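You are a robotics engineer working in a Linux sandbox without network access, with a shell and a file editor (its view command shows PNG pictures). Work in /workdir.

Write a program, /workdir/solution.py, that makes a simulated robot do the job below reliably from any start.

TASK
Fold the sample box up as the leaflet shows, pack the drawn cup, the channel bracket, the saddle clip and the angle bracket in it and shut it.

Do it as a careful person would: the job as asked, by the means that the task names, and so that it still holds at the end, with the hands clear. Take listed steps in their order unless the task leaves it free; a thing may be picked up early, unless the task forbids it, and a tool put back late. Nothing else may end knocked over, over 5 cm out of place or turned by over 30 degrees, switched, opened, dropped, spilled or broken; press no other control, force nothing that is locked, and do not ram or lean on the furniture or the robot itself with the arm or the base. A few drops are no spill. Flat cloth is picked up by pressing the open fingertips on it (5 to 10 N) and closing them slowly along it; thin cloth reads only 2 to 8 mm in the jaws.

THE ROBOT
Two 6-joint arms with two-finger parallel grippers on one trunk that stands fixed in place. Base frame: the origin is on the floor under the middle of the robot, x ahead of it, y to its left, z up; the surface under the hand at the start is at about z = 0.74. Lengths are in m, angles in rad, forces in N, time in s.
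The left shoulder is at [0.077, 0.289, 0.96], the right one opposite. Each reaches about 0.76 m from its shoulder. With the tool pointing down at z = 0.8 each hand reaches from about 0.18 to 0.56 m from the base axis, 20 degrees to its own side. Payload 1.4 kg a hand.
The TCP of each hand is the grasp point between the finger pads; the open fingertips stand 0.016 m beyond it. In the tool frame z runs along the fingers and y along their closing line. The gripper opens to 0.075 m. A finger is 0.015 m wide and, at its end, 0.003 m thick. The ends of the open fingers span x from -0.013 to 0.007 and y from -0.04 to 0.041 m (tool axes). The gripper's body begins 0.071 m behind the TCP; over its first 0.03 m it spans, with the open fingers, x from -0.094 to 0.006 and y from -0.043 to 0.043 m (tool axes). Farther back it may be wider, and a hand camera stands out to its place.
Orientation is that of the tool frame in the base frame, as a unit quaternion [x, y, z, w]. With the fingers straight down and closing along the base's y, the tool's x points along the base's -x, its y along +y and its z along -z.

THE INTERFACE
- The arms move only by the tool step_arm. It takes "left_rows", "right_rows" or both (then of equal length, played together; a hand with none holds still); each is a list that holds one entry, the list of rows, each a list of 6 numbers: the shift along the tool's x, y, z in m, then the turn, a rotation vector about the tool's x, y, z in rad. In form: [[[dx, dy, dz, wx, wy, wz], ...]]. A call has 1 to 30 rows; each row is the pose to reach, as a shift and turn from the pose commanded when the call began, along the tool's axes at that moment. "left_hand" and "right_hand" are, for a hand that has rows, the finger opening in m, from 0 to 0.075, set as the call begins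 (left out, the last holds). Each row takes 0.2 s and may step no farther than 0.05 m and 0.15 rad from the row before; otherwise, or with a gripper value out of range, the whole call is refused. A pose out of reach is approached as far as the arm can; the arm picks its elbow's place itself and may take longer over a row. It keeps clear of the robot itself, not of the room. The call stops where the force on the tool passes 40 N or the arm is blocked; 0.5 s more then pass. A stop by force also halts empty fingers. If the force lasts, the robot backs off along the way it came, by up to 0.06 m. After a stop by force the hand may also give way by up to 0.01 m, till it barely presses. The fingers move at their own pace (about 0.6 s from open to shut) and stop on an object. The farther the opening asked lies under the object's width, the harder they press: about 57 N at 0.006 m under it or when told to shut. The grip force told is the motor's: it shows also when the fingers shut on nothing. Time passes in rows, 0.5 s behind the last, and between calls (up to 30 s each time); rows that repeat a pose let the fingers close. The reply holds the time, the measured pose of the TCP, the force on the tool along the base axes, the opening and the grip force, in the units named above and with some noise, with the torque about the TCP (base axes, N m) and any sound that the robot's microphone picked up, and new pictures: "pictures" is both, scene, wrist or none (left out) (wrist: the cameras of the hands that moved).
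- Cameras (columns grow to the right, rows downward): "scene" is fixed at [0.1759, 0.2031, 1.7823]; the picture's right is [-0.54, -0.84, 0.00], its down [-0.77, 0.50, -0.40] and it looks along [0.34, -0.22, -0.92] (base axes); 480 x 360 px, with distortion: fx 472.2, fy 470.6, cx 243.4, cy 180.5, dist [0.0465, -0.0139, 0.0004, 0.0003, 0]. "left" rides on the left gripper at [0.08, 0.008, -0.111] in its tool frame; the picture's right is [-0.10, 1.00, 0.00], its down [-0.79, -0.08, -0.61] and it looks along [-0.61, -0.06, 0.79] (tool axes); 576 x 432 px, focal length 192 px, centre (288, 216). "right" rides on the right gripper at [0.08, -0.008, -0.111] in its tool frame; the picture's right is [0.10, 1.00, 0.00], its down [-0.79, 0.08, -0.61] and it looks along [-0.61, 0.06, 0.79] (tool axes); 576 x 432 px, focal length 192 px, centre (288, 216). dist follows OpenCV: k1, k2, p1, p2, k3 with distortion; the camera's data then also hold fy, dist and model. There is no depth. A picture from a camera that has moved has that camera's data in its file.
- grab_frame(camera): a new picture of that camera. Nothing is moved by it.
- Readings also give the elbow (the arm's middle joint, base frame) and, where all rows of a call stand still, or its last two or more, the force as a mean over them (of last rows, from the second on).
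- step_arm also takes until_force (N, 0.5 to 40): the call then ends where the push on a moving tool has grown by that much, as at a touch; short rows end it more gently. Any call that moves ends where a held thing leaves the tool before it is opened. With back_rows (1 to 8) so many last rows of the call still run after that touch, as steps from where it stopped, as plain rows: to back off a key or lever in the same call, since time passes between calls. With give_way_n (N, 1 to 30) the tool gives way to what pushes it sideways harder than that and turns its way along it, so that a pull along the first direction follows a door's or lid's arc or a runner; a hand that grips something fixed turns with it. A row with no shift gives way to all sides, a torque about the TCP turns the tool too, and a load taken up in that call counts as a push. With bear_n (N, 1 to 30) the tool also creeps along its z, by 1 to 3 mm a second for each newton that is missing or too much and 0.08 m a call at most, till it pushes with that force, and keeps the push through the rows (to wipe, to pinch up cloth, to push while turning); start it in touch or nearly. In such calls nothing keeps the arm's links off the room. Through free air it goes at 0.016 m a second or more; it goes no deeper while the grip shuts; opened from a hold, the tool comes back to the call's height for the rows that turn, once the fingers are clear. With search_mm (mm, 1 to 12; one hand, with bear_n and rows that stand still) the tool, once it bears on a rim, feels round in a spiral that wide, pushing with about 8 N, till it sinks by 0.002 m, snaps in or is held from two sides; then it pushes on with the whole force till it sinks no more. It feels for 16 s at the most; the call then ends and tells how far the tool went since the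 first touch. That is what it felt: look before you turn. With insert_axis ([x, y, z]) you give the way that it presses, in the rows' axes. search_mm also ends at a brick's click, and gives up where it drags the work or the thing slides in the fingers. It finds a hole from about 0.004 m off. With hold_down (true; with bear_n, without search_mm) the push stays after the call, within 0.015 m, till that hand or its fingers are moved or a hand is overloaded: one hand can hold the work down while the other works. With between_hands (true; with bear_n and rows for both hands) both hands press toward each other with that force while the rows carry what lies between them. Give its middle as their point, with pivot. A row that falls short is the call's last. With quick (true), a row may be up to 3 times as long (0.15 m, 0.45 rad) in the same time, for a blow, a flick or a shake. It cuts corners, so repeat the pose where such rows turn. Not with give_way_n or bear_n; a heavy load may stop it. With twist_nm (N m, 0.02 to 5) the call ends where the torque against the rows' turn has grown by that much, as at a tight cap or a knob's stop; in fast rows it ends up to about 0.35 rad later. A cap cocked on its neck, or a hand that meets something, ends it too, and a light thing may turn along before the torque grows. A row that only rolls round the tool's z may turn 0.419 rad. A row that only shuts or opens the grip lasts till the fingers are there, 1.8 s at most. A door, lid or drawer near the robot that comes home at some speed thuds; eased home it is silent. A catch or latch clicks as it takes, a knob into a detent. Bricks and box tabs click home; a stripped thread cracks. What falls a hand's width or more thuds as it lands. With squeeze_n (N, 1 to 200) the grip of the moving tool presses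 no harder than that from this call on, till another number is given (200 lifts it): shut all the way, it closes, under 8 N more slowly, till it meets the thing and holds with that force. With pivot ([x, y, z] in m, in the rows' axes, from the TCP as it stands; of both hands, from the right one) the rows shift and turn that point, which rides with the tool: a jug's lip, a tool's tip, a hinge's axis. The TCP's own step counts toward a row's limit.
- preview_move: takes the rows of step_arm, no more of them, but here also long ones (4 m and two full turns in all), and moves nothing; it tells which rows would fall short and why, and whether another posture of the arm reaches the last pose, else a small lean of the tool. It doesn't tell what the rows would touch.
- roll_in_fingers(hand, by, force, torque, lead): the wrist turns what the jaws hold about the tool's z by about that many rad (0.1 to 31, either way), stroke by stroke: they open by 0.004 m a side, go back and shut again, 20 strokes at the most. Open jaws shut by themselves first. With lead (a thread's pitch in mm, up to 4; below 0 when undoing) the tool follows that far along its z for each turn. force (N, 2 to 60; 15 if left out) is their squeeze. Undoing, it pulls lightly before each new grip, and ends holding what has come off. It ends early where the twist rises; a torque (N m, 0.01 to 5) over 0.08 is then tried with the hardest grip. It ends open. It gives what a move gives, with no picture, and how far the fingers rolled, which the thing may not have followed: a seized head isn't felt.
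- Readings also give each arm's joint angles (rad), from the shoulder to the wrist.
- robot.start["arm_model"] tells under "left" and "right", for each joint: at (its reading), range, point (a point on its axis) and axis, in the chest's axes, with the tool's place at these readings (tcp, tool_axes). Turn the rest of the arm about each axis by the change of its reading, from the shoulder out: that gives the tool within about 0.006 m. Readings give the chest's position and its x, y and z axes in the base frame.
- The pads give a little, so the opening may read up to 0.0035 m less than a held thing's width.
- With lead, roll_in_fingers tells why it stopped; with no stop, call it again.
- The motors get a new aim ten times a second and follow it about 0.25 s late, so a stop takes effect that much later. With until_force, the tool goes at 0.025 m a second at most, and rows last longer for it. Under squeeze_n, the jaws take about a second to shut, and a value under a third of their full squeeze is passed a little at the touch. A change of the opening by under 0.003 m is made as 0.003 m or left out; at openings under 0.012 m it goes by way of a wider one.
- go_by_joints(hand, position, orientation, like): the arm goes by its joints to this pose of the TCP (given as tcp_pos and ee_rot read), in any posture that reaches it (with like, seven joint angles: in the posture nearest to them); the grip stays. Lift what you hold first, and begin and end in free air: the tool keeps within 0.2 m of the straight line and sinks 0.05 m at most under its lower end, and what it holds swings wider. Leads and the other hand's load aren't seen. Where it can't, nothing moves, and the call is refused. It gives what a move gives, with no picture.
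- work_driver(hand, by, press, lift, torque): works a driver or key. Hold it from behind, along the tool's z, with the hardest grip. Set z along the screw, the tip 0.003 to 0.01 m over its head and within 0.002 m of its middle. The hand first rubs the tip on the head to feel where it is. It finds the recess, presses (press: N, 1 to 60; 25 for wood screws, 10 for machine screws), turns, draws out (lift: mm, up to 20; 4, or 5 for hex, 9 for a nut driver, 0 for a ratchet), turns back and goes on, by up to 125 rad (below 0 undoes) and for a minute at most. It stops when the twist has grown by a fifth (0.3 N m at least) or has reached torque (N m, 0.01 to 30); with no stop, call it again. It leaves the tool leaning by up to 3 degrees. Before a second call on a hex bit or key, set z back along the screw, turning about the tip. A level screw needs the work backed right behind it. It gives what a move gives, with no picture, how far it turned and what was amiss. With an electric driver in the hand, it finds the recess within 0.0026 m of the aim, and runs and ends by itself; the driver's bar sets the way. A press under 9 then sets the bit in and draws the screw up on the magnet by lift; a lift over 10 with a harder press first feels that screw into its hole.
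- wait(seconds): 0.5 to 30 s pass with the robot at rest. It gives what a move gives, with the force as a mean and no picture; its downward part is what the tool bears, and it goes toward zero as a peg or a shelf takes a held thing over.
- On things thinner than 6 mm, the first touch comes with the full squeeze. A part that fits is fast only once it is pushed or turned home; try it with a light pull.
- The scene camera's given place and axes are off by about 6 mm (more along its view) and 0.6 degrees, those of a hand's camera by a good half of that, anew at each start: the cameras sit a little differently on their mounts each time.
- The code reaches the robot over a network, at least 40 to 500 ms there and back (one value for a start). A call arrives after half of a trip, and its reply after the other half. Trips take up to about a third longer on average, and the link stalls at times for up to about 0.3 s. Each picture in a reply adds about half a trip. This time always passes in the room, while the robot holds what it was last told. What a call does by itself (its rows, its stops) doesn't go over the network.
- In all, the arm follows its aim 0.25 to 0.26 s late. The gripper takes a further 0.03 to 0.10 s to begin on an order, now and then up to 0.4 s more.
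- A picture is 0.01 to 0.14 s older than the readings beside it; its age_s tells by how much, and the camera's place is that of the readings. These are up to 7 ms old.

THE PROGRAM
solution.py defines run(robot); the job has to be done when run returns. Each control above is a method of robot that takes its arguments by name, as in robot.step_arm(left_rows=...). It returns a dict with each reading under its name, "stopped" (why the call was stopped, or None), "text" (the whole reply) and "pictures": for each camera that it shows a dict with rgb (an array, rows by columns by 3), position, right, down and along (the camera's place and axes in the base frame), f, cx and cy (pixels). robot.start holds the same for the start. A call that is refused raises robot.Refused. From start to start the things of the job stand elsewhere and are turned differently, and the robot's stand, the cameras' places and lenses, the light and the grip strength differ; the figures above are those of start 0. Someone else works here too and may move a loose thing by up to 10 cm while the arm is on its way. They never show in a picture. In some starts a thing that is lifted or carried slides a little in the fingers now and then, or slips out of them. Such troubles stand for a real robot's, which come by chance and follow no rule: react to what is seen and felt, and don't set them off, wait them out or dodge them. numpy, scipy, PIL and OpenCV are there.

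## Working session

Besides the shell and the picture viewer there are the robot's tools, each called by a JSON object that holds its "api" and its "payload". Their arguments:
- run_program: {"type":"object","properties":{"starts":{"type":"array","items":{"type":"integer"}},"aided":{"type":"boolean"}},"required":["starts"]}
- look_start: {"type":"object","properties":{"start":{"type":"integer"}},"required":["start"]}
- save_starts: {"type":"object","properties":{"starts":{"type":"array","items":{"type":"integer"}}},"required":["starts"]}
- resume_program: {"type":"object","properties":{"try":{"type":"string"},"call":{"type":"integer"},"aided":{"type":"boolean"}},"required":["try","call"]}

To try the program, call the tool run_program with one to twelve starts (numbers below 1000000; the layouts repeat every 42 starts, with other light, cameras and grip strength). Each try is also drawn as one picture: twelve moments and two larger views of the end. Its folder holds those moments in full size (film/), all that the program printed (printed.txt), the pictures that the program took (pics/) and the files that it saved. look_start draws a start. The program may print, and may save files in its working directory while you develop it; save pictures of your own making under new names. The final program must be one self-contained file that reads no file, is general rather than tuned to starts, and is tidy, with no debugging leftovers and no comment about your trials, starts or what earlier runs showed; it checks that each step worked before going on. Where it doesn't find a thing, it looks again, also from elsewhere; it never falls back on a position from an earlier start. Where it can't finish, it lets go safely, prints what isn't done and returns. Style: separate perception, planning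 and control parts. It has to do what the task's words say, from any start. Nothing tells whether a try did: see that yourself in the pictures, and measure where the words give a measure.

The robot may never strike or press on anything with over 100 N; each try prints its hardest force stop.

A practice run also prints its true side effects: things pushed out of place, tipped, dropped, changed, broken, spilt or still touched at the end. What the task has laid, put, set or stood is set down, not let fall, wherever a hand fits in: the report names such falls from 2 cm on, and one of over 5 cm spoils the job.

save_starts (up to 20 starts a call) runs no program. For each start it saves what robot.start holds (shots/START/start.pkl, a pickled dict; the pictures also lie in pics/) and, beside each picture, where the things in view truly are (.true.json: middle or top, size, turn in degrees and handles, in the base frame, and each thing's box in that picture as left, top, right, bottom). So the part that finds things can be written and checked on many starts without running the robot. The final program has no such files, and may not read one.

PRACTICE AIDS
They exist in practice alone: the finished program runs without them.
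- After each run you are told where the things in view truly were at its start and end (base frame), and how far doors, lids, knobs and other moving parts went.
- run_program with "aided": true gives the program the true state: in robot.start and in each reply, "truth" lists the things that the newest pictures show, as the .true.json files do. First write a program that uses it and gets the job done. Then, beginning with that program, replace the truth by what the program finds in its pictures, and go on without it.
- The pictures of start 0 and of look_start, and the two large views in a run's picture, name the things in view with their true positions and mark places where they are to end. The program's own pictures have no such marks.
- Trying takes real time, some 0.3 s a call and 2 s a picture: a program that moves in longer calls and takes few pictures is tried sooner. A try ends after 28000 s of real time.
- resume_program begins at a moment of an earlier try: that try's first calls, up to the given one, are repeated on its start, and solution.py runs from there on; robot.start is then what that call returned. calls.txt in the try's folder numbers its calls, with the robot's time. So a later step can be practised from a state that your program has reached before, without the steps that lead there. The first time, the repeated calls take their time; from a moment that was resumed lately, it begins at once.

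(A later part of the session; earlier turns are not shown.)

```bash
cd /workdir; ls dev tmp runs | head -200; cat dev/ops.py
```

```text
dev:
at.sh
base.py
body.py
clear.py
dry.py
dry2.py
e1.py
e10.py
e11.py
e12.py
e13.py
e14.py
e2.py
e3.py
e4.py
e5.py
e6.py
e7.py
e8.py
e9.py
exp.py
j1.py
layer.py
model.py
off.py
ops.py
rec.py
resume.py
rig.py
sheet.py
truth.py
vis0.py
x1.py
x2.py

runs:
004_start0
005_start0
006_start21
007_start40
008_start40
009_start40
009_start9
010_start40
011_start40
012_start40
013_start40
014_start40
015_start40
016_start40
017_start40
018_start40
019_start40
020_start40
021_start40
022_start40
023_start40
024_start40
025_start40
026_start40
027_start40
028_start40
029_start40
030_start40
031_start40
032_start40
033_start40
034_start40
035_start40
036_start40
037_start40
038_start40
039_start40
040_start40
041_start40
042_start40
043_start40
044_start40
045_start40
046_start0
046_start13
046_start26
046_start40
047_start40
048_start0
048_start13
048_start26
049_start40
050_start40
051_start40
052_start40
053_start40
054_start40

tmp:
a.png
b.png
cal.pkl
cal.py
cal2.py
caldata.pkl
d1.txt
d2.txt
dev.py
fr.py
hs.py
k.py
lay.py
lay2.py
layouts.pkl
lg.py
log.pkl
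mos.py
rec.pkl
rect.py
rect0.npy
rect3.npy
rect4.npy
resume.pkl
t1.py
t10.py
t11.py
t12.py
t2.py
t3.py
t4.py
t5.py
t6.py
t7.py
t8.py
t9.py
top.py
v.py
v1.py
UP=np.array([0,0,1.]); rad=np.radians
class Crease:
    def __init__(s,b,org,e,a,L,lean=0,name=''):
        s.b=b; s.org=np.array([*org,1.5]); s.e0=np.array([*e,0.]); s.a0=np.array([*a,0.]); s.L=L; s.lean=rad(lean); s.name=name
    @property
    def e(s): return s.b.V(*s.e0)
    @property
    def a(s): return s.b.V(*s.a0)
    def dir(s,th): return s.e*np.cos(rad(th))+UP*np.sin(rad(th))
    def at(s,r,th=0,z=0): return s.b.W(*s.org)+(s.dir(th)*r+UP*z)/1000
    def R(s,tilt): return frame(-s.dir(90+tilt)*np.cos(s.lean)-s.a*np.sin(s.lean),s.a)
    def finger(s,gap,outer): return np.array([0.004*min(1,s.lean/0.15),np.sign(s.R(0)[:,1]@s.e)*(1 if outer else -1)*gap/2,0.016])
def hinge(g,n,d=0): return d if DRY else g.truth['sample box '+n]['now']
def dwell(g,t):
    if t: g.last=g.r.wait(seconds=t)
def stroke(g,h,c,a1,inner=-16,press=24,squeeze=16,wait=0):
    gap=min(0.075,(c.L-inner+7)/1000); N=-UP*press; a0=-2
    g.point(h,c.finger(gap,False))
    g.move({h:[(c.at(inner,0,25),c.R(a0))]},gaps={h:gap})
    g.move({h:[(c.at(inner,0,5),c.R(a0))]},step=0.008);g.settle(h)
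    P=c.at(inner,0,1.5)
    g.move({h:[(P,c.R(a0)),(P,c.R(a0),N)]},step=0.008,hold=1)
    g.move({h:[(P,c.R(a0),N)]},gaps={h:0.02},squeeze_n=squeeze,hold=4)
    g.pt[h]=c.finger(gap-0.007 if DRY else g.last[h+'_finger_gap'],False); g.gap[h]=gap-0.007
    g.move({h:[(P,c.R(a1),N)]},turn=0.05,hold=int(wait*5),pictures='wrist' if V else None);V and g.show(h,f'a{a1}',c.b.B)
    g.move({h:[(P,c.R(a1)),(c.at(inner,0,8),c.R(a1))]},gaps={h:gap},hold=1,pictures='wrist');g.show(h,f'open',c.b.B); c.b.update()
def hold(g,h,P,R,N=25):
    g.point(h,[0.,0,0.016])
    g.move({h:[(P+UP*0.08,R)]},gaps={h:0.0},squeeze_n=200)
    g.move({h:[(P+UP*0.012,R)]})
    g.move({h:[(P,R),(P,R,-UP*N)]},step=0.008,hold=1)
def unhold(g,h,up=0.08):
    P,R,_=g.goal[h]; g.move({h:[(P,R),(P+UP*up,R)]})
V=False
def push_over(g,h,c,th0,top=150,tilt=0,wait=6):
    gap=0.07; R=c.R(tilt); g.point(h,c.finger(gap,True))
    g.move({h:[(c.at(c.L+6,0,15+c.L*np.sin(rad(th0))),R)]},gaps={h:gap},squeeze_n=200)
    z0=2.5; hh=min(14,c.L*np.sin(rad(th0))-z0-1.5)
    def tip(th): return (c.at(c.L,th,-hh) if th<90 else c.at(c.L-max(hh,10),th))+c.dir(th-90)*0.0015
    g.move({h:[(tip(th0)+c.e*0.006,R)]},step=0.01);g.settle(h)
    t=0;n=0
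    ths=[th0,*range(int(th0)+10,top-8,12),top,top,top]
    for i,th in enumerate(ths):
        if th<60: n=np.interp(th,[30,60],[8,4])
        if th>=60: hh=max(hh,10)
        if i: t=t+(2.5 if i<2 else 0.5 if i<4 else 0.)
        g.move({h:[(tip(th),R,c.dir(th+90)*t-c.dir(th)*n)]},step=0.006,pictures='wrist' if V and i%3==2 else None)
        if V and i%3==2: g.show(h,f'th{th:.0f} t{t:.1f} n{n:.1f}',c.b.B)
        if th<55: t+=0.8*g.lack(h,c.dir(th+90))[0]*(i>0)
        else: d=0.8*g.lack(h,[c.dir(th+90),-c.dir(th)]); t+=d[0]; n+=d[1]
        t=np.clip(t,0,14); n=np.clip(n,-8,10)
    dwell(g,wait)
    g.move({h:[g.goal[h]]},pictures='wrist');g.show(h,f'top t{t:.1f} n{n:.1f}',c.b.B)
    g.move({h:[(tip(th)+c.dir(th-90)*0.006,R) for th in range(top,65,-12)]},step=0.012)
    g.move({h:[(c.at(20,0,75),R)]},pictures='wrist');g.show(h,'released',c.b.B); c.b.update()
def ear(g,h,b,sx,sy,side,flip,top=150,wait=5,phi0=0,now=0):
    c=Crease(b,(sx*86.6,sy*78.2),(sx,0),(0,sy),51)
    def pose(phi,side=88,z=0,turn=None):
        d=lambda phi: c.a*np.cos(rad(phi))+c.dir(side+90)*np.sin(rad(phi))
        return c.at(30+z,side)+d(phi)*(0.035 if flip>0 else 0.028),frame(-c.dir(side),d(phi if turn is None else turn)*flip)
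    g.point(h,TIP)
    g.move({h:[pose(now,side,40,phi0)]},gaps={h:0.04},squeeze_n=200)
    g.move({h:[pose(now,side,0,phi0)]},step=0.015)
    g.move({h:[pose(phi0,side)]},gaps={h:0.0},hold=3,pictures='wrist' if V else None);V and g.show(h,'pinch',b.B)
    g.move({h:[pose(p) for p in np.linspace(phi0,top,21)]},turn=0.14,pictures='wrist' if V else None);V and g.show(h,'round',b.B)
    dwell(g,wait)
    g.move({h:[pose(p) for p in np.linspace(top,95,8)]},turn=0.14)
    g.move({h:[pose(95)]},gaps={h:0.024},hold=1)
    g.move({h:[pose(95,88,45)]},pictures='wrist');g.show(h,'off',b.B); b.update()
def chain(c,al,be,d): return c.at(51,al)+(6.8*c.dir(al+be/2)+d*c.dir(al+be)+1.5*c.dir(al+be-90))/1000
def lift_front(g,h,c,al0,be0,stages,wait=3,tilt=-10,deep=0.014,rim=None):
    gap=0.06; R=c.R(tilt); g.point(h,c.finger(gap,True)); u=c.dir(90+tilt)
    e0=chain(c,al0,be0,46.6); hh=min(deep,(e0[2]-0.7415)/u[2])
    def tip(al,be): return chain(c,al,be,46.6)-u*hh if al+be<90+tilt else chain(c,al,be,46.6-hh*1000)
    g.move({h:[(e0+c.e*0.012+UP*0.025,R)]},gaps={h:gap},squeeze_n=200)
    g.move({h:[(tip(al0,be0)+c.e*0.007,R)]},step=0.01);g.settle(h)
    t=0;n=0;way=[(al0,be0)]
    for a,b_ in stages:
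        a0,b0=way[-1]; k=int(np.ceil(max(abs(a+b_-a0-b0),1)/16)); way+=[(a0+(a-a0)*i/k,b0+(b_-b0)*i/k) for i in range(1,k+1)]
    for i,(al,be) in enumerate(way+way[-1:]):
        ps=al+be; r=unit(chain(c,al,be,46.6)-c.at(0)) if ps<45 else c.dir(ps); T=np.cross(np.cross(c.e,UP),r)
        if ps<45: n=4.5
        if i==1: t+=1.2
        g.move({h:[(tip(al,be),R,T*t-r*n)]},step=0.006,pictures='wrist' if V else None);V and g.show(h,f'{al:.0f} {be:.0f} t{t:.1f} n{n:.1f}',c.b.B)
        if ps<45: t+=0.8*g.lack(h,T)[0]*(i>0)
        else: d=0.8*g.lack(h,[T,-r]); t+=d[0]; n+=d[1]
        t=np.clip(t,0,9); n=np.clip(n,-6,8)
    if rim:
        f=3; o=c.at(51,90); w=25
        for i in range(12):
            d=g.tip(h)[0]-o; now=w if DRY else np.degrees(np.arctan2(-d@c.e,d[2]))
            if now>88: break
            if i: f=np.clip(f+(2 if now<w-12 else 0.7 if now<w-6 else -0.7 if now>w+3 else 0),0,16)
            w=min(max(now,0)+18,95); P=o+c.dir(90+w)*rim/1000
            g.move({h:[(P,R,c.dir(180+w-9)*f)]},step=0.006,hold=1,pictures='wrist');g.show(h,f'rim{now:.0f}>{w:.0f} f{f:.1f}',c.b.B)
        dwell(g,wait)
        g.move({h:[(P+UP*0.01,R),(P+UP*0.03+c.e*0.02,R),(P+UP*0.05+c.e*0.07,R)]},step=0.012,pictures='wrist');g.show(h,'released',c.b.B)
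        return
    dwell(g,wait)
    al,be=way[-1]; back=[(al*k,be*k) for k in np.linspace(1,0.45,6)]
    g.move({h:[(tip(a,b_)+c.dir(a+b_-90)*0.008,R) for a,b_ in back]},step=0.015)
    g.move({h:[(g.goal[h][0]+UP*0.04+c.e*0.02,R)]},pictures='wrist');g.show(h,'released',c.b.B)
def roll_over(g,h,c,al0,be0):
    gap=0.036; g.point(h,c.finger(gap,False)); d=24
    p=chain(c,al0,be0,d)+c.dir(al0+be0-90)*0.015
    g.move({h:[(p+UP*0.03,c.R(-12)),(p,c.R(-12))]},gaps={h:gap},squeeze_n=200,step=0.015)
    g.move({h:[(chain(c,al,be,d),c.R(-12)) for al,be in [(al0,be0),((al0+90)/2,be0+10),(90,max(be0+20,75))]]},step=0.008,pictures='wrist');g.show(h,'up',c.b.B)
    g.point(h,c.finger(gap,True)); F=2
    for z in (56,48,40,32,24,24):
        g.move({h:[(c.at(1.5,0,z),c.R(0),-UP*F-c.e*1.0)]},step=0.005,pictures='wrist');g.show(h,f'z{z} F{F:.1f}',c.b.B)
        F=np.clip(F+0.8*g.lack(h,-UP)[0],0,22)
    for gap in (0.026,0.016):
        g.pt[h]=c.finger(gap,True)
        g.move({h:[(c.at(1.5,0,20),c.R(0),-UP*F-c.e*1.0)]},gaps={h:gap},step=0.005,hold=2,pictures='wrist');g.show(h,f'gap F{F:.1f}',c.b.B)
        F=np.clip(F+0.8*g.lack(h,-UP)[0],0,22)
    g.point(h,TIP); P=c.at(-3.4,0,18)
    g.move({h:[(P,c.R(0),-UP*F)]},gaps={h:0.0},hold=6,pictures='wrist');g.show(h,'pinch',c.b.B)
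    g.move({h:[(P,c.R(0),-UP*15)]},hold=3,pictures='wrist');g.show(h,'down',c.b.B)
    g.move({h:[(P,c.R(0))]},gaps={h:0.03},hold=1)
    g.move({h:[(P+UP*0.07,c.R(0))]},pictures='wrist');g.show(h,'off',c.b.B)
def drag(g,b,t1,y1):
    RO={'left':frame([0.1,-0.3,-1],[-1,0,0]),'right':frame([0.1,0.3,-1],[-1,0,0])}
    at={'left':np.array([0,0.2,0.003]),'right':np.array([0,-0.05,0.003])}
    g.move({h:[(b.t+b.R@at[h]+[0,0,.04],RO[h])] for h in SIDE},gaps={h:0.0 for h in SIDE})
    g.move({h:[(b.t+b.R@at[h],RO[h]),(b.t+b.R@at[h],RO[h],[0,0,-4])] for h in SIDE},step=0.01,hold=1)
    P0={h:b.t+b.R@at[h] for h in SIDE}; d={h:t1+rz(y1)@at[h]-P0[h] for h in SIDE}
    g.move({h:[(P0[h],RO[h],unit(d[h])*2-UP*4),(P0[h]+d[h]*1.3,RO[h],unit(d[h])*2-UP*4),(P0[h]+d[h]*1.3,RO[h]),(P0[h]+d[h]*1.3+UP*0.08,RO[h])] for h in SIDE},step=0.02,pictures='wrist');g.show('left','dragged')
    if DRY: g.truth['sample box']['centre']=t1; g.truth['sample box']['yaw']=y1
    b.update()
def slide(g,h,b,t,yaw):
    g.point(h,TIP); R=b.O([0,0,-1],[-1,0,0]); P=b.W(0,-78.2,36)
    g.move({h:[(P+UP*0.05,R)]},gaps={h:0.035},squeeze_n=30)
    g.move({h:[(P,R)]},step=0.015); g.move({h:[(P,R)]},gaps={h:0.0},hold=6)
    Rn=rz(rad(yaw)); P=np.array([*t,0.74])+Rn@[0,-0.0782,0.036]; R=Rn@frame([0,0,-1],[-1,0,0])
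    g.move({h:[(P,R)]},step=0.02); g.move({h:[(P,R)]},gaps={h:0.035},hold=2,squeeze_n=200)
    g.move({h:[(P+UP*0.08,R)]},pictures='wrist');g.show(h,'slid',b.B)
    if DRY: g.truth['sample box']['centre']=t; g.truth['sample box']['yaw']=yaw
    b.update()
def lift_lid(g,h,b,fl,top=42):
    c=Crease(b,(0,81.6),(0,1),(-1,0),204.1); g.point(h,TIP)
    def pose(al,r=24,flex=0): return c.at(c.L,al)+c.dir(al+fl-flex)*r/1000,c.R(al+fl-flex-90)
    g.move({h:[pose(0,75)]},gaps={h:0.035},squeeze_n=200)
    g.move({h:[pose(0)]},step=0.015); g.move({h:[pose(0)]},gaps={h:0.0},hold=3);g.show(h,'pinch',b.B)
    g.move({h:[pose(a,flex=max(0,a+fl-112)) for a in np.linspace(0,top,13)]},step=0.02,pictures='wrist');g.show(h,'lifted',b.B)
    dwell(g,4)
    g.move({h:[pose(a,flex=max(0,a+fl-112)) for a in np.linspace(top,top*0.5,6)]},step=0.02)
    g.move({h:[pose(top*0.5,24,8)]},gaps={h:0.035},hold=2)
    g.move({h:[pose(top*0.5,62,8)]},pictures='wrist');g.show(h,'off',b.B)
def sweep(g,h,b,al0,way,first=True):
    c=Crease(b,(-15,81.6),(0,1),(-1,0),51.1,lean=12); gap=0.07; R=c.R(-5); g.point(h,c.finger(gap,True))
    def tip(al,be):
        if al+be<85: return c.at(51.1,al)+c.dir(al+be)*0.153+c.e*0.002-c.dir(85)*0.016
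        return c.at(51.1,al)+c.dir(al+be)*0.137+c.dir(al+be-90)*0.0015
    if first:
        g.move({h:[(tip(al0,0)+c.e*0.02+UP*0.07,R)]},gaps={h:gap},squeeze_n=200)
        g.move({h:[(tip(al0,0)+c.e*0.012,R)]},step=0.015)
    for al,be in way:
        F=c.dir(al+be+90)*1.0-c.dir(al+be)*(2 if al<50 else 0)
        g.move({h:[(tip(al,be),R,F)]},step=0.012,hold=1,pictures='wrist');g.show(h,f'{al},{be}',b.B)
def lift_wing(g,h,b,sx,top=82):
    c=Crease(b,(sx*78,81.6),(0,1),(-1,0),204.1); g.point(h,TIP)
    def pose(al,z=0):
        R=b.R@rx(rad(al)*0.2)@frame([0,0,-1],[0,1,0])
        return c.at(128,al)+c.dir(al+90)*0.028-R[:,2]*z/1000,R
    g.move({h:[pose(0,60)]},gaps={h:0.035},squeeze_n=12)
    g.move({h:[pose(0)]},step=0.015); g.move({h:[pose(0)]},gaps={h:0.0},hold=6);g.show(h,'pinch',b.B)
    g.move({h:[pose(a) for a in np.linspace(0,top,13)]},step=0.02,pictures='wrist');g.show(h,'lifted',b.B)
    dwell(g,5)
    g.move({h:[pose(a) for a in np.linspace(top,top*0.55,6)]},step=0.02)
    g.move({h:[pose(top*0.55)]},gaps={h:0.03},hold=2,squeeze_n=200)
    g.move({h:[pose(top*0.55,85)]},pictures='both');g.show(h,'off',b.B)
def vpose(b,be,G=70):
    A=np.array([83.6,38.6]); d=np.array([-np.sin(rad(be)),np.cos(rad(be))]); o=np.array([81.6,52.6])+1.5*np.array([d[1],-d[0]])-A
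    s=-o@d+np.sqrt((o@d)**2-o@o+G*G); u=(o+s*d)/G
    return b.W(0,*A),b.O([0,-u[1],u[0]],[-1,0,0])
def shut4(g,h,f,b,fl):
    P,R=vpose(b,50); g.move({h:[(g.goal[h][0],R)]})
    g.move({h:[(P+b.V(0,0.012,0.022),R),(P+b.V(0,0.014,0),R),(P+b.V(0,0.002,0),R)]},step=0.015)
    P,R=vpose(b,62);g.move({h:[(P,R,-UP*2)]},turn=0.06,pictures='wrist');g.show(h,'vblock',b.B)
    unhold(g,f,0.15);b.update()
    c=Crease(b,(0,81.6),(0,1),(-1,0),51.1,lean=12); g.point(f,c.finger(0.06,True))
    def pose(be,s,tau,F=(0,0,0),up=0): return c.at(51.1,90,up)+c.dir(90+be)*s/1000+c.dir(be)*0.0015,c.R(tau),b.V(*F)
    g.move({f:[pose(52,138,0,up=45)]},gaps={f:0.06},pictures='wrist');g.show(f,'above',b.B)
    g.move({f:[pose(52,138,0),pose(60,138,0,(0,0,-.5)),pose(66,136,0,(0,0,-1))]},step=0.012,pictures='wrist');g.show(f,'66',b.B)
    P,R=vpose(b,42)
    for w in ((66,116,0,(0,0.5,-1)),(66,100,0,(0,2,-1.5)),(66,87,0,(0,4,-2)),(71,87,4,(0,4,-2)),(76,87,8,(0,4,-2.5)),(80,87,11,(0,3,-2.5))):
        g.move({f:[pose(*w)],h:[(P,R,b.V(0,-w[3][1]*0.9,0))]},step=0.008,hold=1,pictures='wrist');g.show(f,str(w[:2]),b.B)
    g.pt[f]=c.finger(0.075,True)
    g.move({f:[pose(80,88,8,(0,0,-2.5))],h:[(P,R)]},gaps={f:0.075},hold=2,pictures='wrist');g.show(f,'open',b.B)
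    g.move({f:[pose(84,90,0,(0,0,-3)),pose(90,90,-8,(0,0,-4))]},hold=2,pictures='wrist');g.show(f,'flat',b.B)
    g.move({f:[pose(90,92,-8,up=20),pose(90,108,0,up=65)]},step=0.015,pictures='wrist');g.show(f,'up',b.B)
    g.move({h:[(P+b.V(0,0.05,0.05),R),(P+b.V(0,0.1,0.1),R)]},pictures='wrist');g.show(h,'away',b.B)
    g.point(f,TIP);b.update()
    g.move({f:[pose(90,135,15,up=70)]},gaps={f:0.0})
    g.move({f:[pose(90,135,15,(0,0,-3))]},step=0.01,hold=2,pictures='wrist');g.show(f,'down',b.B)
    dwell(g,10)
    g.move({f:[pose(90,135,15,up=70)]},step=0.015,pictures='wrist');g.show(f,'free',b.B)
    dwell(g,30)
    g.move({h:[g.goal[h]],f:[g.goal[f]]},pictures='both');g.show(h,'free',b.B)
```

```bash
cd /workdir; cat runs/054*/notes.txt | tail -60; cat tmp/lg.py
```

```text
[86 t145] === 2 fold up the sides
[90 t155] drag
[94 t162] look r1 q0.83:104 at 381,-56,-0 err 2,-2,0 w1
[97 t167] look l1 q0.86:69 at 380,-55,-0 err 0,-1,0 w3
[106 t182] look r2 q0.84:75 at 378,-54,0 err -2,0,1 w2 fs=-2(0)
[106 t182] stroke 16 16 -3 -> True
[115 t202] stroke 24 16 -3 -> True
[123 t224] look r3 q0.82:76 at 378,-53,0 err -2,0,1 w1 fs=8(11)
[123 t224] push_over 12 145
[156 t257] look r4 q0.63:80 at 376,-53,-1 err -2,0,0 w1 fs=76(76) ffe=0(0) fbe=-9(-8)
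[156 t257] push_over 76 152
[184 t287] look r5 q0.76:100 at 375,-53,-1 err -2,-0,0 w1 fs=85(86) ffe=-10(-11) fbe=-10(-10)
[188 t297] look r6 q0.74:67 at 376,-52,-2 err -2,1,-0 w1
[188 t297] slide far side
[200 t310] look r7 q0.73:66 at 388,-49,-0 err -2,1,0 w1
[204 t322] look l2 q0.89:77 at 390,-51,-0 err 0,-1,0 w3
[210 t334] look r8 q0.89:87 at 388,-49,0 err -2,1,0 w2 ns=1(0)
[210 t334] stroke 16 16 -3
[214 t340]    > right hand out of reach, approached as far as the arm can: row 10 (row 10: the arm would meet the robot's body; short by 0.011 m and 0.035 rad) -> True
[217 t353] stroke 24 16 -3
[223 t361]    > right hand out of reach, approached as far as the arm can: row 10 (row 10: the arm would meet the robot's body; short by 0.01 m and 0.035 rad) -> True
[229 t378] look r9 q0.86:79 at 389,-50,-0 err -1,-0,0 w0 ns=19(14)
[229 t378] push_over 19 145
[260 t410] look r10 q0.90:96 at 390,-49,0 err -2,1,-0 w1 ns=85(84) nfe=-5(-5) nbe=-2(-5) fs=89(86)
[260 t410] === 3 turn in the front ears
[263 t418] look r11 q0.86:81 at 395,-53,1 err 3,-4,0 w0 ns=80(84) nfe=-5(-5)
[263 t418] turn_ear near front ear
[274 t442] look r12 q0.87:98 at 394,-53,0 err 2,-2,-0 w2 ns=82(84) nfe=89(87)
[277 t449] look r13 q0.89:127 at 390,-52,1 err -1,-1,0 w1 ns=87(84) fs=88(86) ffe=-11(-11)
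[277 t449] turn_ear far front ear
[288 t474] look r14 q0.89:127 at 391,-52,0 err -1,-1,-0 w1 nfe=85(87) nbe=-6(-5) fs=89(87) ffe=83(83)
[288 t474] === 4 roll and lock the front wall
[292 t482] look l3 q0.73:106 at 392,-52,1 err 0,-1,0 w3
[297 t490] look r15 q0.91:106 at 393,-54,1 err 1,-3,-0 w1 fr=0(0) ri=-1(-0) in=-0(0)
[297 t490] stroke 22 15 -3 -> True
[306 t512] stroke 31 15 -3 -> True
[315 t534] begin
[329 t554] look r16 q0.91:106 at 392,-54,0 err 1,-3,-0 w2 fr=12(13) ri=9(1) in=10(15)
[329 t554] crease_rim
[358 t593] look r17 q0.83:130 at 392,-51,1 err 1,-1,-0 w0 fr=54(52) ri=22(33) in=21(16)
[358 t593] roll_over
[374 t617] look r18 q0.91:106 at 392,-51,1 err 1,-0,0 w1 fr=54(53) ri=59(50) in=55(63) ffe=79(85)
[374 t617] roll_over
[390 t640] look r19 q0.82:113 at 392,-51,1 err 0,-0,0 w0 fr=53(53) ri=43(51) in=43(64) ffe=79(85)
[390 t640] roll_over
[397 t652]    > stopped in row 2 (right hand): the force on the tool passed its limit at 40 N (the readings are from after the stop); the commanded pose is now the measured one
[397 t652] PRINT Trying to roll and lock the front wall: stopped in row 2 (right hand): the force on the tool passed its limit at 40 N (the readings are from after the stop); the commanded pose is now the measured one
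[397 t652] let_go
[407 t672] look l4 q0.68:124 at 389,-60,1 err -0,-11,0 w3 fr=85(52) ri=88(51) in=88(64) ffe=79(85)
[412 t680] look r20 q0.79:118 at 389,-49,0 err -0,0,-0 w1 fr=52(52) ri=37(51) in=43(64) ffe=79(84)
[412 t680] roll_over
[420 t692]    > stopped in row 1 (right hand): the force on the tool passed its limit at 40 N (the readings are from after the stop); the commanded pose is now the measured one
[420 t692] PRINT Trying to roll and lock the front wall: stopped in row 1 (right hand): the force on the tool passed its limit at 40 N (the readings are from after the stop); the commanded pose is now the measured one
[420 t692] let_go
[428 t706] cpu 24
import sys
exec(open('/workdir/dev/off.py').read())
r=Run(sys.argv[1]); notes=open(r.dir+'/notes.txt').read().split('\n'); c0=int(notes[0][1:].split()[0]) if 'survey' not in notes[0] and 'find the' not in notes[0] else 0
hand={'r':'right','l':'left'}[sys.argv[2]]; a,b=int(sys.argv[3]),int(sys.argv[4]); names=sys.argv[5:]
lk=[l for l in r.dump['looks'] if l[0]+c0<=a]; box=mkbox(lk[-1][4]); T={}
for i,(n,kw,rep) in enumerate(r.log):
    for t in rep.get('truth') or []: T[t['name']]=t
    if not a<=i+c0+1<=b or hand+'_joint angles' not in rep: continue
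    P={}
    for h in SIDE:
        goal,point,err=rep['arms'][h]; q=np.delete(rep[h+'_joint angles'],2); P[h]=Posture(h,q+err)
    goal,point,err=rep['arms'][hand]; p=P[hand].p+P[hand].R@point
    gap=balls_apart(*[P[h].balls(rep[h+'_finger_gap']) for h in SIDE])
    print(i+c0+1,n[:4],len(kw.get(hand+'_rows',[[]])[0]),'goal',box.local(goal[0]).round(0),'at',box.local(p).round(0),'F',(goal[2]@box.axes).round(0),'ft',(np.array(rep[hand+'_ft_force'])@box.axes).round(0),'rot',np.degrees(turn_between(goal[1],P[hand].R)).round(0),'g%.0f'%(rep[hand+'_finger_gap']*1000),'apart %.0f'%(gap*1000),'slack %.2f'%joints_for(hand,P[hand].p,P[hand].R)[1],rep.get('stopped') and 'STOP' or '',*[T['sample box '+n]['now'] for n in names])
```

```bash
cd /workdir; python3 tmp/lg.py 054 r 329 375 "front wall" "wall top" "inner wall" "left front ear" "right front ear" | cut -c1-190; grep -l "pinch" runs/0[1-4]*/printed.txt runs/0[1-4]*/notes.txt 2>/dev/null
```

```text
330 step 2 goal [  -5. -191.   62.] at [  -6. -190.   60.] F [0. 0. 0.] ft [ 5.  1. -1.] rot [-0. -0.  0.] g60 apart 189 slack 0.76  13.4 1.3 14.7 87.2 83.0
331 step 6 goal [  -5. -180.    5.] at [  -7. -181.    5.] F [0. 0. 0.] ft [-1. -1.  2.] rot [0. 0. 0.] g60 apart 167 slack 0.94  13.4 1.3 14.7 87.2 83.0
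332 step 1 goal [  -5. -180.    5.] at [  -9. -180.    4.] F [0. 0. 0.] ft [-4. -0.  1.] rot [-0.  1.  0.] g60 apart 166 slack 0.94  13.4 1.3 14.7 87.2 83.0
333 step 1 goal [  -5. -180.    5.] at [  -1. -180.    4.] F [0. 0. 0.] ft [-1. -1.  0.] rot [-0. -0. -0.] g60 apart 166 slack 0.94  13.4 1.3 14.7 87.2 83.0
334 step 1 goal [  -5. -180.    5.] at [  -5. -180.    4.] F [0. 0. 0.] ft [ 4.  0. -2.] rot [0. 0. 0.] g60 apart 167 slack 0.94  13.4 1.3 14.7 87.2 83.0
335 step 2 goal [  -5. -173.    5.] at [  -6. -167.    5.] F [ 0.  4. -2.] ft [-2. -4.  1.] rot [-1.  0.  1.] g60 apart 154 slack 0.94  15.4 2.8 16.9 87.2 83.0
336 step 4 goal [  -5. -164.   24.] at [  -5. -153.   21.] F [-0.  4. -1.] ft [ 1. -1. -2.] rot [-2.  0.  0.] g60 apart 145 slack 0.89  25.2 5.3 19.9 87.2 83.0
337 step 4 goal [  -5. -151.   40.] at [  -5. -143.   32.] F [ 0.  3. -3.] ft [ 0. -2. -2.] rot [-2.  0.  0.] g60 apart 139 slack 0.86  31.3 7.1 21.9 87.2 83.0
338 step 4 goal [  -5. -136.   54.] at [  -5. -134.   51.] F [0. 1. 0.] ft [ 0. -2. -2.] rot [-0.  0.  0.] g60 apart 133 slack 0.79  40.7 6.9 21.6 87.2 83.0
339 step 4 goal [  -5. -117.   64.] at [  -5. -118.   63.] F [-0.  1.  1.] ft [-3. -2. -2.] rot [-0.  0.  0.] g60 apart 119 slack 0.74  51.8 6.9 20.9 87.2 83.0
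340 step 4 goal [ -5. -99.  71.] at [  -6. -102.   71.] F [0. 2. 1.] ft [-0. -2. -2.] rot [ 1.  0. -0.] g60 apart 104 slack 0.70  65.8 5.7 19.2 87.2 84.6
341 step 4 goal [ -5. -79.  73.] at [ -6. -79.  75.] F [-0.  2.  1.] ft [-3. -3.  0.] rot [0. 0. 0.] g60 apart 81 slack 0.69  84.7 5.4 18.9 88.8 88.5
342 step 1 goal [ -5. -79.  73.] at [ -6. -79.  75.] F [-0.  3. -0.] ft [-2. -2.  1.] rot [0. 0. 0.] g60 apart 81 slack 0.69  84.8 5.4 18.9 88.8 88.6
343 step 3 goal [ -5. -73.  70.] at [ -5. -70.  73.] F [-0.  3. -1.] ft [-3. -3.  2.] rot [-0.  0.  0.] g60 apart 73 slack 0.70  90.6 6.9 19.9 90.7 90.8
344 step 3 goal [ -5. -68.  66.] at [ -5. -70.  72.] F [ 0.  2. -1.] ft [-2. -5.  3.] rot [0. 0. 0.] g60 apart 72 slack 0.69  90.6 8.1 21.2 91.7 91.2
345 step 2 goal [ -5. -67.  65.] at [ -5. -68.  71.] F [-0.  3. -3.] ft [-3. -5.  6.] rot [0. 0. 0.] g60 apart 70 slack 0.69  91.3 10.4 23.2 100.9 97.3
346 step 2 goal [ -5. -66.  63.] at [ -6. -67.  70.] F [-0.  3. -4.] ft [-2. -4.  7.] rot [0. 0. 0.] g60 apart 69 slack 0.70  91.6 11.8 25.0 103.1 99.1
347 step 2 goal [ -5. -65.  62.] at [ -6. -64.  69.] F [ 0.  5. -5.] ft [-1. -5.  8.] rot [-0.  0.  0.] g60 apart 66 slack 0.70  92.2 14.8 28.1 110.1 104.1
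348 step 2 goal [ -5. -64.  60.] at [ -6. -63.  67.] F [ 0.  4. -6.] ft [-1. -5.  9.] rot [-0.  0.  0.] g60 apart 65 slack 0.71  92.2 18.8 29.1 110.5 104.2
349 step 2 goal [ -5. -64.  59.] at [ -5. -57.  62.] F [ 0.  5. -8.] ft [-1. -2.  8.] rot [-1.  0. -0.] g60 apart 59 slack 0.73  92.2 42.3 29.6 110.6 104.2
350 step 2 goal [ -5. -63.  53.] at [ -5. -58.  58.] F [-0.  2. -9.] ft [ 1. -0. 13.] rot [-1.  0. -0.] g60 apart 59 slack 0.74  92.1 50.6 29.6 110.2 103.8
351 step 2 goal [ -5. -63.  51.] at [ -5. -58.  58.] F [  0.   1. -10.] ft [ 0. -1. 14.] rot [-0. -0. -0.] g60 apart 60 slack 0.75  92.0 51.9 30.5 109.1 104.1
352 step 2 goal [ -5. -63.  51.] at [ -5. -58.  56.] F [ -0.   1. -12.] ft [-0.  0. 17.] rot [-0. -0. -0.] g60 apart 60 slack 0.75  91.9 53.8 30.5 107.6 104.3
353 step 2 goal [ -5. -63.  51.] at [ -5. -58.  56.] F [ -0.   1. -14.] ft [-1. -1. 18.] rot [-0. -0. -0.] g60 apart 59 slack 0.75  91.8 56.2 30.9 106.0 104.6
354 step 2 goal [ -5. -63.  51.] at [ -5. -58.  55.] F [ -0.   1. -16.] ft [ 1.  0. 20.] rot [-0. -0.  0.] g60 apart 60 slack 0.76  91.7 57.4 31.3 105.4 104.7
355 wait 0 goal [ -5. -63.  51.] at [ -5. -59.  54.] F [ -0.   1. -16.] ft [ 1. -0. 19.] rot [-0. -0.  0.] g60 apart 60 slack 0.76  91.5 59.6 30.9 105.5 104.8
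356 step 14 goal [  -5. -133.  101.] at [  -4. -132.   99.] F [0. 0. 0.] ft [3. 1. 0.] rot [0. 0. 0.] g60 apart 137 slack 0.62  52.4 32.7 15.8 87.3 83.2
357 step 4 goal [  -8. -109.   96.] at [  -8. -109.   95.] F [0. 0. 0.] ft [-2. -1. -0.] rot [ 0.  0. -0.] g60 apart 137 slack 0.58  52.4 32.7 15.8 87.3 83.2
359 step 5 goal [  -5. -124.   75.] at [  -7. -124.   73.] F [0. 0. 0.] ft [-2.  1.  2.] rot [-0.  0. -0.] g36 apart 184 slack 0.76  52.4 32.7 15.8 87.3 83.2
360 step 10 goal [ -5. -52.  66.] at [ -6. -56.  68.] F [0. 0. 0.] ft [-1. -2.  2.] rot [1. 0. 0.] g36 apart 115 slack 0.77  90.7 45.0 19.6 93.8 94.6
361 step 2 goal [ -5. -80.  57.] at [ -7. -87.  60.] F [-0.  1. -2.] ft [-0. -3.  3.] rot [1. 1. 0.] g36 apart 96 slack 0.63  91.0 59.1 25.3 97.4 97.4
362 step 2 goal [ -5. -80.  49.] at [ -7. -86.  57.] F [-0.  1. -3.] ft [-1. -4.  7.] rot [1. 0. 0.] g36 apart 95 slack 0.65  91.0 60.3 30.5 97.6 97.6
363 step 2 goal [ -5. -80.  41.] at [ -7. -87.  53.] F [-0.  1. -6.] ft [-2. -5. 13.] rot [1. 0. 0.] g36 apart 94 slack 0.67  91.0 55.8 46.9 96.5 96.6
364 step 2 goal [ -5. -80.  33.] at [ -7. -80.  19.] F [ -0.   1. -10.] ft [-2. -1.  3.] rot [0. 0. 0.] g36 apart 81 slack 0.77  90.2 88.6 53.1 92.3 92.0
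365 step 2 goal [ -5. -80.  25.] at [ -6. -80.  20.] F [-0.  1. -4.] ft [ 2. -1.  3.] rot [0. 0. 0.] g36 apart 81 slack 0.77  90.2 88.6 52.9 92.3 92.0
366 step 1 goal [ -5. -80.  25.] at [ -7. -79.  20.] F [-0.  1. -2.] ft [-0. -2.  2.] rot [0. 0. 0.] g36 apart 80 slack 0.77  90.3 88.7 52.8 92.3 92.0
367 step 3 goal [ -5. -80.  21.] at [ -7. -79.  18.] F [-0.  1. -0.] ft [1. 0. 3.] rot [-0.  1. -0.] g27 apart 87 slack 0.77  90.2 96.2 55.9 90.0 89.8
368 step 3 goal [ -5. -80.  21.] at [ -8. -78.  19.] F [-0.  1.  0.] ft [ 2. -0. -1.] rot [-1.  1.  0.] g18 apart 93 slack 0.78  89.6 82.1 82.9 89.6 89.6
369 step 7 goal [ -5. -76.  19.] at [ -7. -76.  21.] F [0. 0. 0.] ft [4. 3. 0.] rot [-0.  1.  0.] g8 apart 98 slack 0.78  90.0 68.8 111.2 89.6 89.6
370 step 8 goal [ -5. -76.  19.] at [ -7. -77.  19.] F [  0.   0. -15.] ft [ 3.  2. 14.] rot [-0.  1. -0.] g8 apart 98 slack 0.78  90.0 68.8 111.2 89.6 89.6
371 step 6 goal [ -5. -76.  19.] at [ -6. -75.  14.] F [0. 0. 0.] ft [ 1.  2. -2.] rot [-1. -0. -0.] g31 apart 96 slack 0.81  88.6 71.8 92.2 89.5 89.5
372 step 3 goal [ -5. -76.  89.] at [ -6. -76.  91.] F [0. 0. 0.] ft [ 0. -1. -2.] rot [-0.  0.  0.] g30 apart 120 slack 0.56  52.8 50.6 63.0 87.3 84.9
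373 step 3 goal [ -8. -88. 111.] at [ -9. -87. 111.] F [0. 0. 0.] ft [ 2.  1. -1.] rot [-0.  0. -0.] g30 apart 136 slack 0.51  52.8 50.6 63.0 87.3 84.8
375 step 4 goal [ -5. -87.  70.] at [ -5. -89.  69.] F [0. 0. 0.] ft [ 0. -0.  2.] rot [0. 0. 0.] g36 apart 149 slack 0.77  52.8 50.5 63.0 87.3 84.8
runs/020_start40/printed.txt
runs/024_start40/printed.txt
runs/025_start40/printed.txt
runs/026_start40/printed.txt
runs/027_start40/printed.txt
runs/028_start40/printed.txt
runs/032_start40/printed.txt
runs/034_start40/printed.txt
runs/036_start40/printed.txt
```

```bash
cd /workdir; for r in 025 026 027 028; do echo == $r; cut -c1-230 runs/${r}_start40/printed.txt | head -50; done
```

```text
== 025
dragged l t7 tip 373,147,822 err 1,2,-1 gap 0.0 44  (0.387, -0.046, 0.742, -3.0, 0)
open r t34 tip 69,-61,6 err -2,-6,-4 gap 73.8 0 rs=5 (0.387, -0.046, 0.741, -3.0, 0)
open r t55 tip 70,-60,7 err -1,-5,-2 gap 73.4 0 rs=14 (0.387, -0.047, 0.741, -3.0, 0)
top t6.2 n-0.5 r t81 tip 52,-59,27 err 0,-4,3 gap 69.8 2 rbe=-4 rfe=-4 rs=136 (0.387, -0.047, 0.741, -4.0, 0)
released r t85 tip 105,-55,75 err -2,0,-2 gap 69.5 0 rbe=-1 rfe=-1 rs=81 
open r t107 tip -74,-55,10 err -3,0,1 gap 73.8 0 ls=6 (0.386, -0.047, 0.741, -4.0, 0)
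open r t127 tip -79,-56,11 err -8,-1,2 gap 73.4 0 ls=11 (0.386, -0.048, 0.741, -4.0, 0)
top t8.5 n0.5 r t154 tip -54,-50,25 err -2,5,2 gap 69.8 3 lbe=-18 lfe=-18 ls=143 (0.387, -0.048, 0.741, -3.0, 0)
released r t158 tip -105,-52,77 err 2,3,0 gap 69.5 0 lbe=-6 lfe=-6 ls=84 
pinch r t166 tip -90,-109,28 err -8,-3,-4 gap 0.0 45 lbe=-4 lfe=-4 ls=65 
round r t171 tip -71,-54,30 err 2,0,-2 gap 0.0 44  
off r t182 tip -59,-75,79 err 3,1,1 gap 24.1 0  
pinch r t188 tip 90,-113,31 err -1,-0,-0 gap 2.2 58  
round r t193 tip 67,-49,31 err -2,-1,-1 gap 2.2 58 rfe=148 rs=88 
off r t203 tip 55,-74,76 err 1,1,-2 gap 24.1 0 rfe=86 rs=81 
open r t225 tip -11,-125,10 err 1,-5,0 gap 73.8 0 rfe=94 wt=4 
open r t244 tip -13,-126,12 err -1,-6,3 gap 73.8 0 iw=5 rfe=108 wt=6 (0.387, -0.049, 0.741, -3.0, 0)
-0 11 t0.0 n4.5 r t250 tip -6,-182,1 err -1,2,-0 gap 60.1 3 rfe=86 
9 17 t1.2 n4.5 r t251 tip -6,-176,23 err -1,4,1 gap 60.1 1 fw=4 iw=12 wt=16 
18 23 t0.5 n4.5 r t253 tip -6,-167,39 err -1,4,-2 gap 60.1 2 fw=9 iw=17 lfe=-6 wt=22 
26 29 t0.5 n4.5 r t254 tip -6,-159,50 err -1,0,-8 gap 59.8 1 fw=15 iw=19 lfe=-8 wt=25 
35 35 t2.2 n1.4 r t256 tip -6,-144,67 err -1,-0,-4 gap 59.8 1 fw=29 lfe=-9 
35 35 t2.6 n-0.3 r t257 tip -6,-143,71 err -1,-0,-1 gap 59.8 0 fw=32 iw=17 wt=22 
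released r t263 tip -4,-201,66 err 1,-0,0 gap 59.8 0 fw=14 iw=8 wt=10 
14 18 t0.0 n4.5 r t267 tip -4,-167,27 err 1,8,-0 gap 59.8 1 fw=16 iw=10 wt=14 
26 22 t1.2 n4.5 r t269 tip -5,-154,43 err 0,8,-5 gap 59.8 0 fw=26 iw=12 wt=16 
37 27 t1.8 n1.2 r t270 tip -5,-141,63 err 0,5,-2 gap 59.8 1 fw=37 
49 31 t1.5 n-0.1 r t272 tip -5,-125,77 err 0,1,-1 gap 59.8 1 fw=48 
60 35 t1.4 n-0.5 r t273 tip -5,-110,84 err -0,-3,-1 gap 59.8 0 fw=58 wt=18 
70 38 t1.7 n-0.8 r t275 tip -5,-92,88 err 0,-2,1 gap 59.8 1 fw=70 
80 42 t2.2 n-0.5 r t276 tip -5,-75,88 err 0,-1,1 gap 59.8 1 fw=80 iw=15 wt=20 
90 45 t2.6 n-0.3 r t277 tip -5,-59,83 err -0,-2,0 gap 59.8 1 fw=86 iw=19 rfe=89 wt=26 
90 59 t3.1 n-0.3 r t278 tip -5,-52,80 err 0,-1,3 gap 59.8 0 fw=90 ls=63 rfe=93 wt=29 
90 73 t4.3 n0.0 r t279 tip -5,-45,71 err 0,2,3 gap 59.8 0 fw=92 iw=22 rfe=98 wt=40 (0.387, -0.049, 0.741, -4.0, 0)
90 87 t5.1 n0.3 r t280 tip -5,-44,64 err 0,0,4 gap 59.8 0 iw=36 wt=38 
90 101 t6.3 n0.2 r t282 tip -4,-45,52 err 1,-1,0 gap 59.4 0 iw=62 rfe=95 wt=36 
90 115 t6.5 n-0.0 r t283 tip -4,-50,45 err 1,-4,1 gap 59.4 0 fw=90 iw=83 rfe=92 wt=31 
90 115 t6.7 n-0.8 r t284 tip -4,-51,42 err 1,-5,-1 gap 59.4 0 iw=88 rs=82 
released r t292 tip -7,-153,115 err -2,-2,1 gap 59.8 0 fw=52 iw=51 lfe=-8 rfe=86 rs=81 wt=18 
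52 69 F0.0,0.0 r t294 tip -8,-102,71 err -3,-2,-2 gap 44.6 0  
71 79 F-0.3,0.4 r t295 tip -5,-75,72 err 0,-2,0 gap 44.6 0 fw=70 iw=56 wt=20 
90 89 F-0.7,-0.4 r t297 tip -5,-51,61 err 0,-2,1 gap 44.6 0 fw=80 iw=70 wt=26 
90 95 F-1.0,-1.1 r t298 tip -5,-48,57 err -0,0,1 gap 44.6 0 iw=73 rfe=88 
90 110 F-0.7,-1.6 r t299 tip -5,-47,54 err 0,2,6 gap 41.8 0 fw=83 iw=75 rfe=91 wt=28 
90 125 F0.1,-3.3 r t300 tip -5,-53,50 err 0,-1,9 gap 33.8 1 fw=85 iw=83 rfe=89 wt=26 
90 140 F1.0,-6.3 r t301 tip -4,-60,49 err 1,-4,15 gap 27.4 3 iw=86 
90 155 F2.3,-9.7 r t302 tip -3,-66,48 err 2,-5,19 gap 21.2 4 fw=87 iw=90 rs=82 
90 170 F3.0,-9.5 r t303 tip -4,-72,48 err 1,-4,22 gap 15.1 11 iw=99 ls=60 wt=27 
pinch r t306 tip -4,-78,50 err 1,0,24 gap 11.2 26 fw=89 iw=111 rs=84 wt=23 
down r t308 tip -4,-79,49 err 1,-1,23 gap 10.1 26 iw=115 
== 026
dragged l t7 tip 374,146,822 err 2,2,-1 gap 0.0 44  (0.389, -0.045, 0.742, -3.0, 0)
open r t37 tip 69,-60,6 err -2,-5,-4 gap 74.2 0 rs=5 (0.389, -0.045, 0.741, -3.0, 0)
open r t58 tip 68,-61,6 err -2,-6,-3 gap 73.8 0 rs=12 
top t5.8 n-0.0 r t85 tip 52,-60,26 err 1,-5,3 gap 70.2 1 rbe=-3 rfe=-3 rs=136 (0.388, -0.046, 0.741, -4.0, 0)
released r t88 tip 107,-56,74 err 1,-1,-3 gap 69.8 0 rbe=-1 rfe=-1 rs=80 
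open r t109 tip -74,-54,8 err -4,1,-1 gap 73.4 0 ls=3 
open r t131 tip -79,-56,9 err -8,-1,-0 gap 74.5 0 ls=10 (0.387, -0.046, 0.741, -4.0, 0)
top t7.6 n-1.1 r t156 tip -56,-55,25 err -5,-0,2 gap 70.9 3 lbe=-10 lfe=-10 ls=140 (0.389, -0.046, 0.741, -4.0, 0)
released r t160 tip -107,-55,77 err -0,-0,0 gap 70.6 0 lbe=-1 lfe=-1 ls=83 
off r t183 tip -61,-77,78 err 1,-2,0 gap 24.1 0 lfe=87 
off r t205 tip 54,-75,76 err -1,1,-2 gap 24.1 0 rfe=88 (0.389, -0.047, 0.741, -4.0, 0)
open r t227 tip -12,-126,10 err -0,-7,1 gap 74.2 0 rfe=94 wt=4 
open r t249 tip -14,-129,11 err -2,-10,2 gap 73.1 0 iw=6 rfe=112 wt=5 
released r t269 tip -4,-200,67 err 1,0,0 gap 60.5 0 fw=16 iw=8 rfe=88 wt=9 
released r t296 tip -6,-152,114 err -1,-1,0 gap 60.5 0 fw=52 iw=50 wt=18 
up r t300 tip -6,-57,61 err -1,-4,1 gap 36.4 0 fw=89 iw=61 lfe=89 rfe=90 wt=23 
z56 F2.0 r t301 tip -5,-82,56 err -0,1,-1 gap 36.4 0 fw=91 iw=66 lfe=92 rfe=93 wt=25 
z48 F1.6 r t302 tip -5,-82,51 err -0,1,2 gap 36.4 0 iw=73 wt=28 
z40 F2.2 r t303 tip -5,-82,50 err -0,1,9 gap 36.4 0  
z32 F5.4 r t304 tip -5,-82,49 err 0,1,16 gap 36.4 0 iw=75 
z24 F11.4 r t305 tip -5,-83,41 err 0,0,15 gap 36.4 0 iw=92 lfe=94 wt=23 
z24 F17.1 r t306 tip -5,-83,33 err 0,0,8 gap 36.7 3 iw=99 lfe=92 rs=82 wt=25 
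gap F20.2 r t308 tip -5,-83,28 err 0,-0,7 gap 27.0 14 iw=110 lfe=90 ls=85 rfe=90 rs=84 wt=31 
gap F22.0 r t310 tip -4,-82,26 err 1,1,5 gap 19.1 35 iw=115 rs=86 wt=40 
pinch r t312 tip -3,-81,23 err 2,-3,4 gap 7.9 58 iw=122 ls=88 rs=88 wt=57 
down r t314 tip -3,-81,24 err 2,-2,4 gap 7.9 57  
off r t316 tip -6,-79,91 err -1,-1,1 gap 29.9 0 fw=52 iw=70 lfe=87 ls=83 rfe=88 rs=81 wt=30 
== 027
rbe=-1 rfe=-1 rs=80; lbe=-1 lfe=-1 ls=83; lfe=87; rfe=87; fw=15 iw=10 rfe=87 wt=9; rim25 F-3.0,0.0 r t279 tip -5,-73,69 err -0,2,3 gap 60.5 1 fw=91 iw=12 lfe=94 rfe=93 wt=14 (0.389, -0.046, 0.741, -4.0, 0)
rim35 F-2.7,-1.5 r t280 tip -5,-72,68 err -0,1,4 gap 60.5 2 lfe=98 rfe=95 wt=15 
rim45 F-2.3,-3.4 r t281 tip -5,-73,65 err 0,-3,3 gap 60.5 2 lfe=101 rfe=97 
rim55 F-2.0,-5.0 r t282 tip -5,-75,62 err 0,-6,1 gap 60.5 1 lfe=104 rfe=100 
rim65 F-1.9,-6.2 r t284 tip -5,-77,57 err 0,-9,-2 gap 60.5 1 iw=10 wt=12 
rim75 F-2.1,-6.5 r t285 tip -5,-77,56 err 0,-10,1 gap 60.5 2  
rim85 F-2.2,-7.7 r t286 tip -5,-77,56 err 0,-10,3 gap 60.5 1 lfe=106 rfe=101 rs=79 
rim95 F-2.2,-9.8 r t288 tip -5,-77,56 err -0,-10,5 gap 60.5 1 fw=92 
rim95 F-3.9,-12.4 r t289 tip -5,-76,56 err -0,-9,5 gap 60.5 1 lfe=115 rfe=107 
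released r t296 tip -5,-136,101 err -0,1,0 gap 60.5 0 fw=53 lfe=87 ls=81 rfe=87 wt=9 
up r t301 tip -5,-64,69 err -0,-9,4 gap 36.0 0 fw=94 iw=20 lfe=113 rfe=108 wt=23 
z56 F2.0 r t302 tip -5,-92,63 err 0,-9,6 gap 36.0 0 fw=95 iw=22 lfe=123 ls=78 rfe=122 wt=44 
z48 F4.1 r t303 tip -5,-90,59 err -0,-7,9 gap 36.0 0 wt=52 
z40 F7.5 r t304 tip -5,-90,58 err 0,-7,16 gap 36.0 0  
z32 F13.6 r t305 tip -5,-90,56 err -0,-7,23 gap 35.6 0 rfe=123 wt=54 
z24 F22.0 r t306 tip -8,-92,50 err -3,-9,24 gap 35.6 0  
z24 F22.0 r t307 tip -8,-92,50 err -3,-9,24 gap 35.6 0 lfe=125 wt=57 
gap F22.0 r t308 tip -8,-83,48 err -3,0,26 gap 25.6 0 ls=80 rfe=125 rs=80 wt=58 
gap F22.0 r t310 tip -7,-75,48 err -2,8,26 gap 16.2 0 iw=20 
pinch r t312 tip -5,-65,47 err -0,13,28 gap 0.0 41 fw=94 iw=14 lfe=128 ls=82 rfe=127 rs=83 wt=68 
down r t314 tip -3,-63,52 err 2,15,32 gap 0.0 41  
off r t317 tip -7,-77,89 err -2,1,-1 gap 29.9 0 fw=76 iw=12 lfe=87 rfe=87 rs=81 wt=48 
== 028
rbe=-1 rfe=-1 rs=83; lbe=-41 lfe=-41 ls=94; lfe=87 ls=88; rfe=88; fw=15 iw=8 rfe=88 wt=8; rim8>26 f3.0 r t286 tip -6,-72,72 err -1,1,2 gap 59.8 1 fw=90 iw=12 lfe=90 rfe=91 wt=14 (0.388, -0.047, 0.741, -3.0, 0)
rim25>43 f3.0 r t287 tip -6,-70,71 err -1,-1,4 gap 59.8 1 iw=15 wt=18 
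rim33>51 f3.7 r t288 tip -7,-69,70 err -2,-2,5 gap 59.8 2 iw=17 wt=20 
rim37>55 f5.7 r t289 tip -6,-66,69 err -1,-0,5 gap 59.8 2 iw=19 lfe=94 wt=24 
rim43>61 f6.4 r t290 tip -7,-64,67 err -2,1,5 gap 59.8 2 rfe=93 wt=31 
rim51>69 f7.1 r t291 tip -6,-61,62 err -1,3,3 gap 59.8 0 rfe=95 wt=45 
rim64>82 f7.1 r t292 tip -6,-60,57 err -1,3,2 gap 59.4 0 rfe=98 wt=60 
rim78>95 f7.1 r t293 tip -6,-60,53 err -1,2,2 gap 59.4 0 lfe=92 rs=86 wt=72 
released r t300 tip -6,-133,101 err -1,-0,-0 gap 59.4 0 fw=52 iw=8 lfe=87 rfe=88 rs=83 wt=40 
up r t304 tip -5,-57,67 err -0,-2,1 gap 35.3 0 fw=88 iw=11 lfe=90 rfe=93 wt=54 
z56 F2.0 r t305 tip -5,-87,59 err -0,-4,1 gap 35.3 0 fw=90 iw=16 rfe=98 wt=65 
z48 F2.5 r t306 tip -5,-86,53 err -0,-3,3 gap 35.3 0 iw=18 rs=87 wt=74 
z40 F3.8 r t307 tip -6,-84,42 err -1,-1,0 gap 35.3 0 iw=19 ls=89 rfe=94 rs=90 wt=92 
z32 F3.8 r t308 tip -5,-83,37 err -0,0,4 gap 35.6 0 wt=96 
z24 F5.2 r t310 tip -5,-83,29 err -0,0,3 gap 35.6 1 iw=30 wt=98 
z24 F6.5 r t310 tip -5,-83,25 err 0,1,-1 gap 35.6 2 iw=36 rfe=92 
gap F6.2 r t312 tip -4,-84,21 err 1,-1,-1 gap 26.3 2 iw=52 
gap F5.8 r t313 tip -4,-82,21 err 1,1,-1 gap 19.4 26 fw=89 iw=68 rfe=90 wt=93 
pinch r t315 tip -4,-80,21 err 1,-1,1 gap 8.6 50 iw=109 wt=71 
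down r t317 tip -4,-80,20 err 1,-2,0 gap 8.6 49  
off r t320 tip -2,-82,90 err 3,-4,0 gap 29.5 0 iw=103 wt=76 
```

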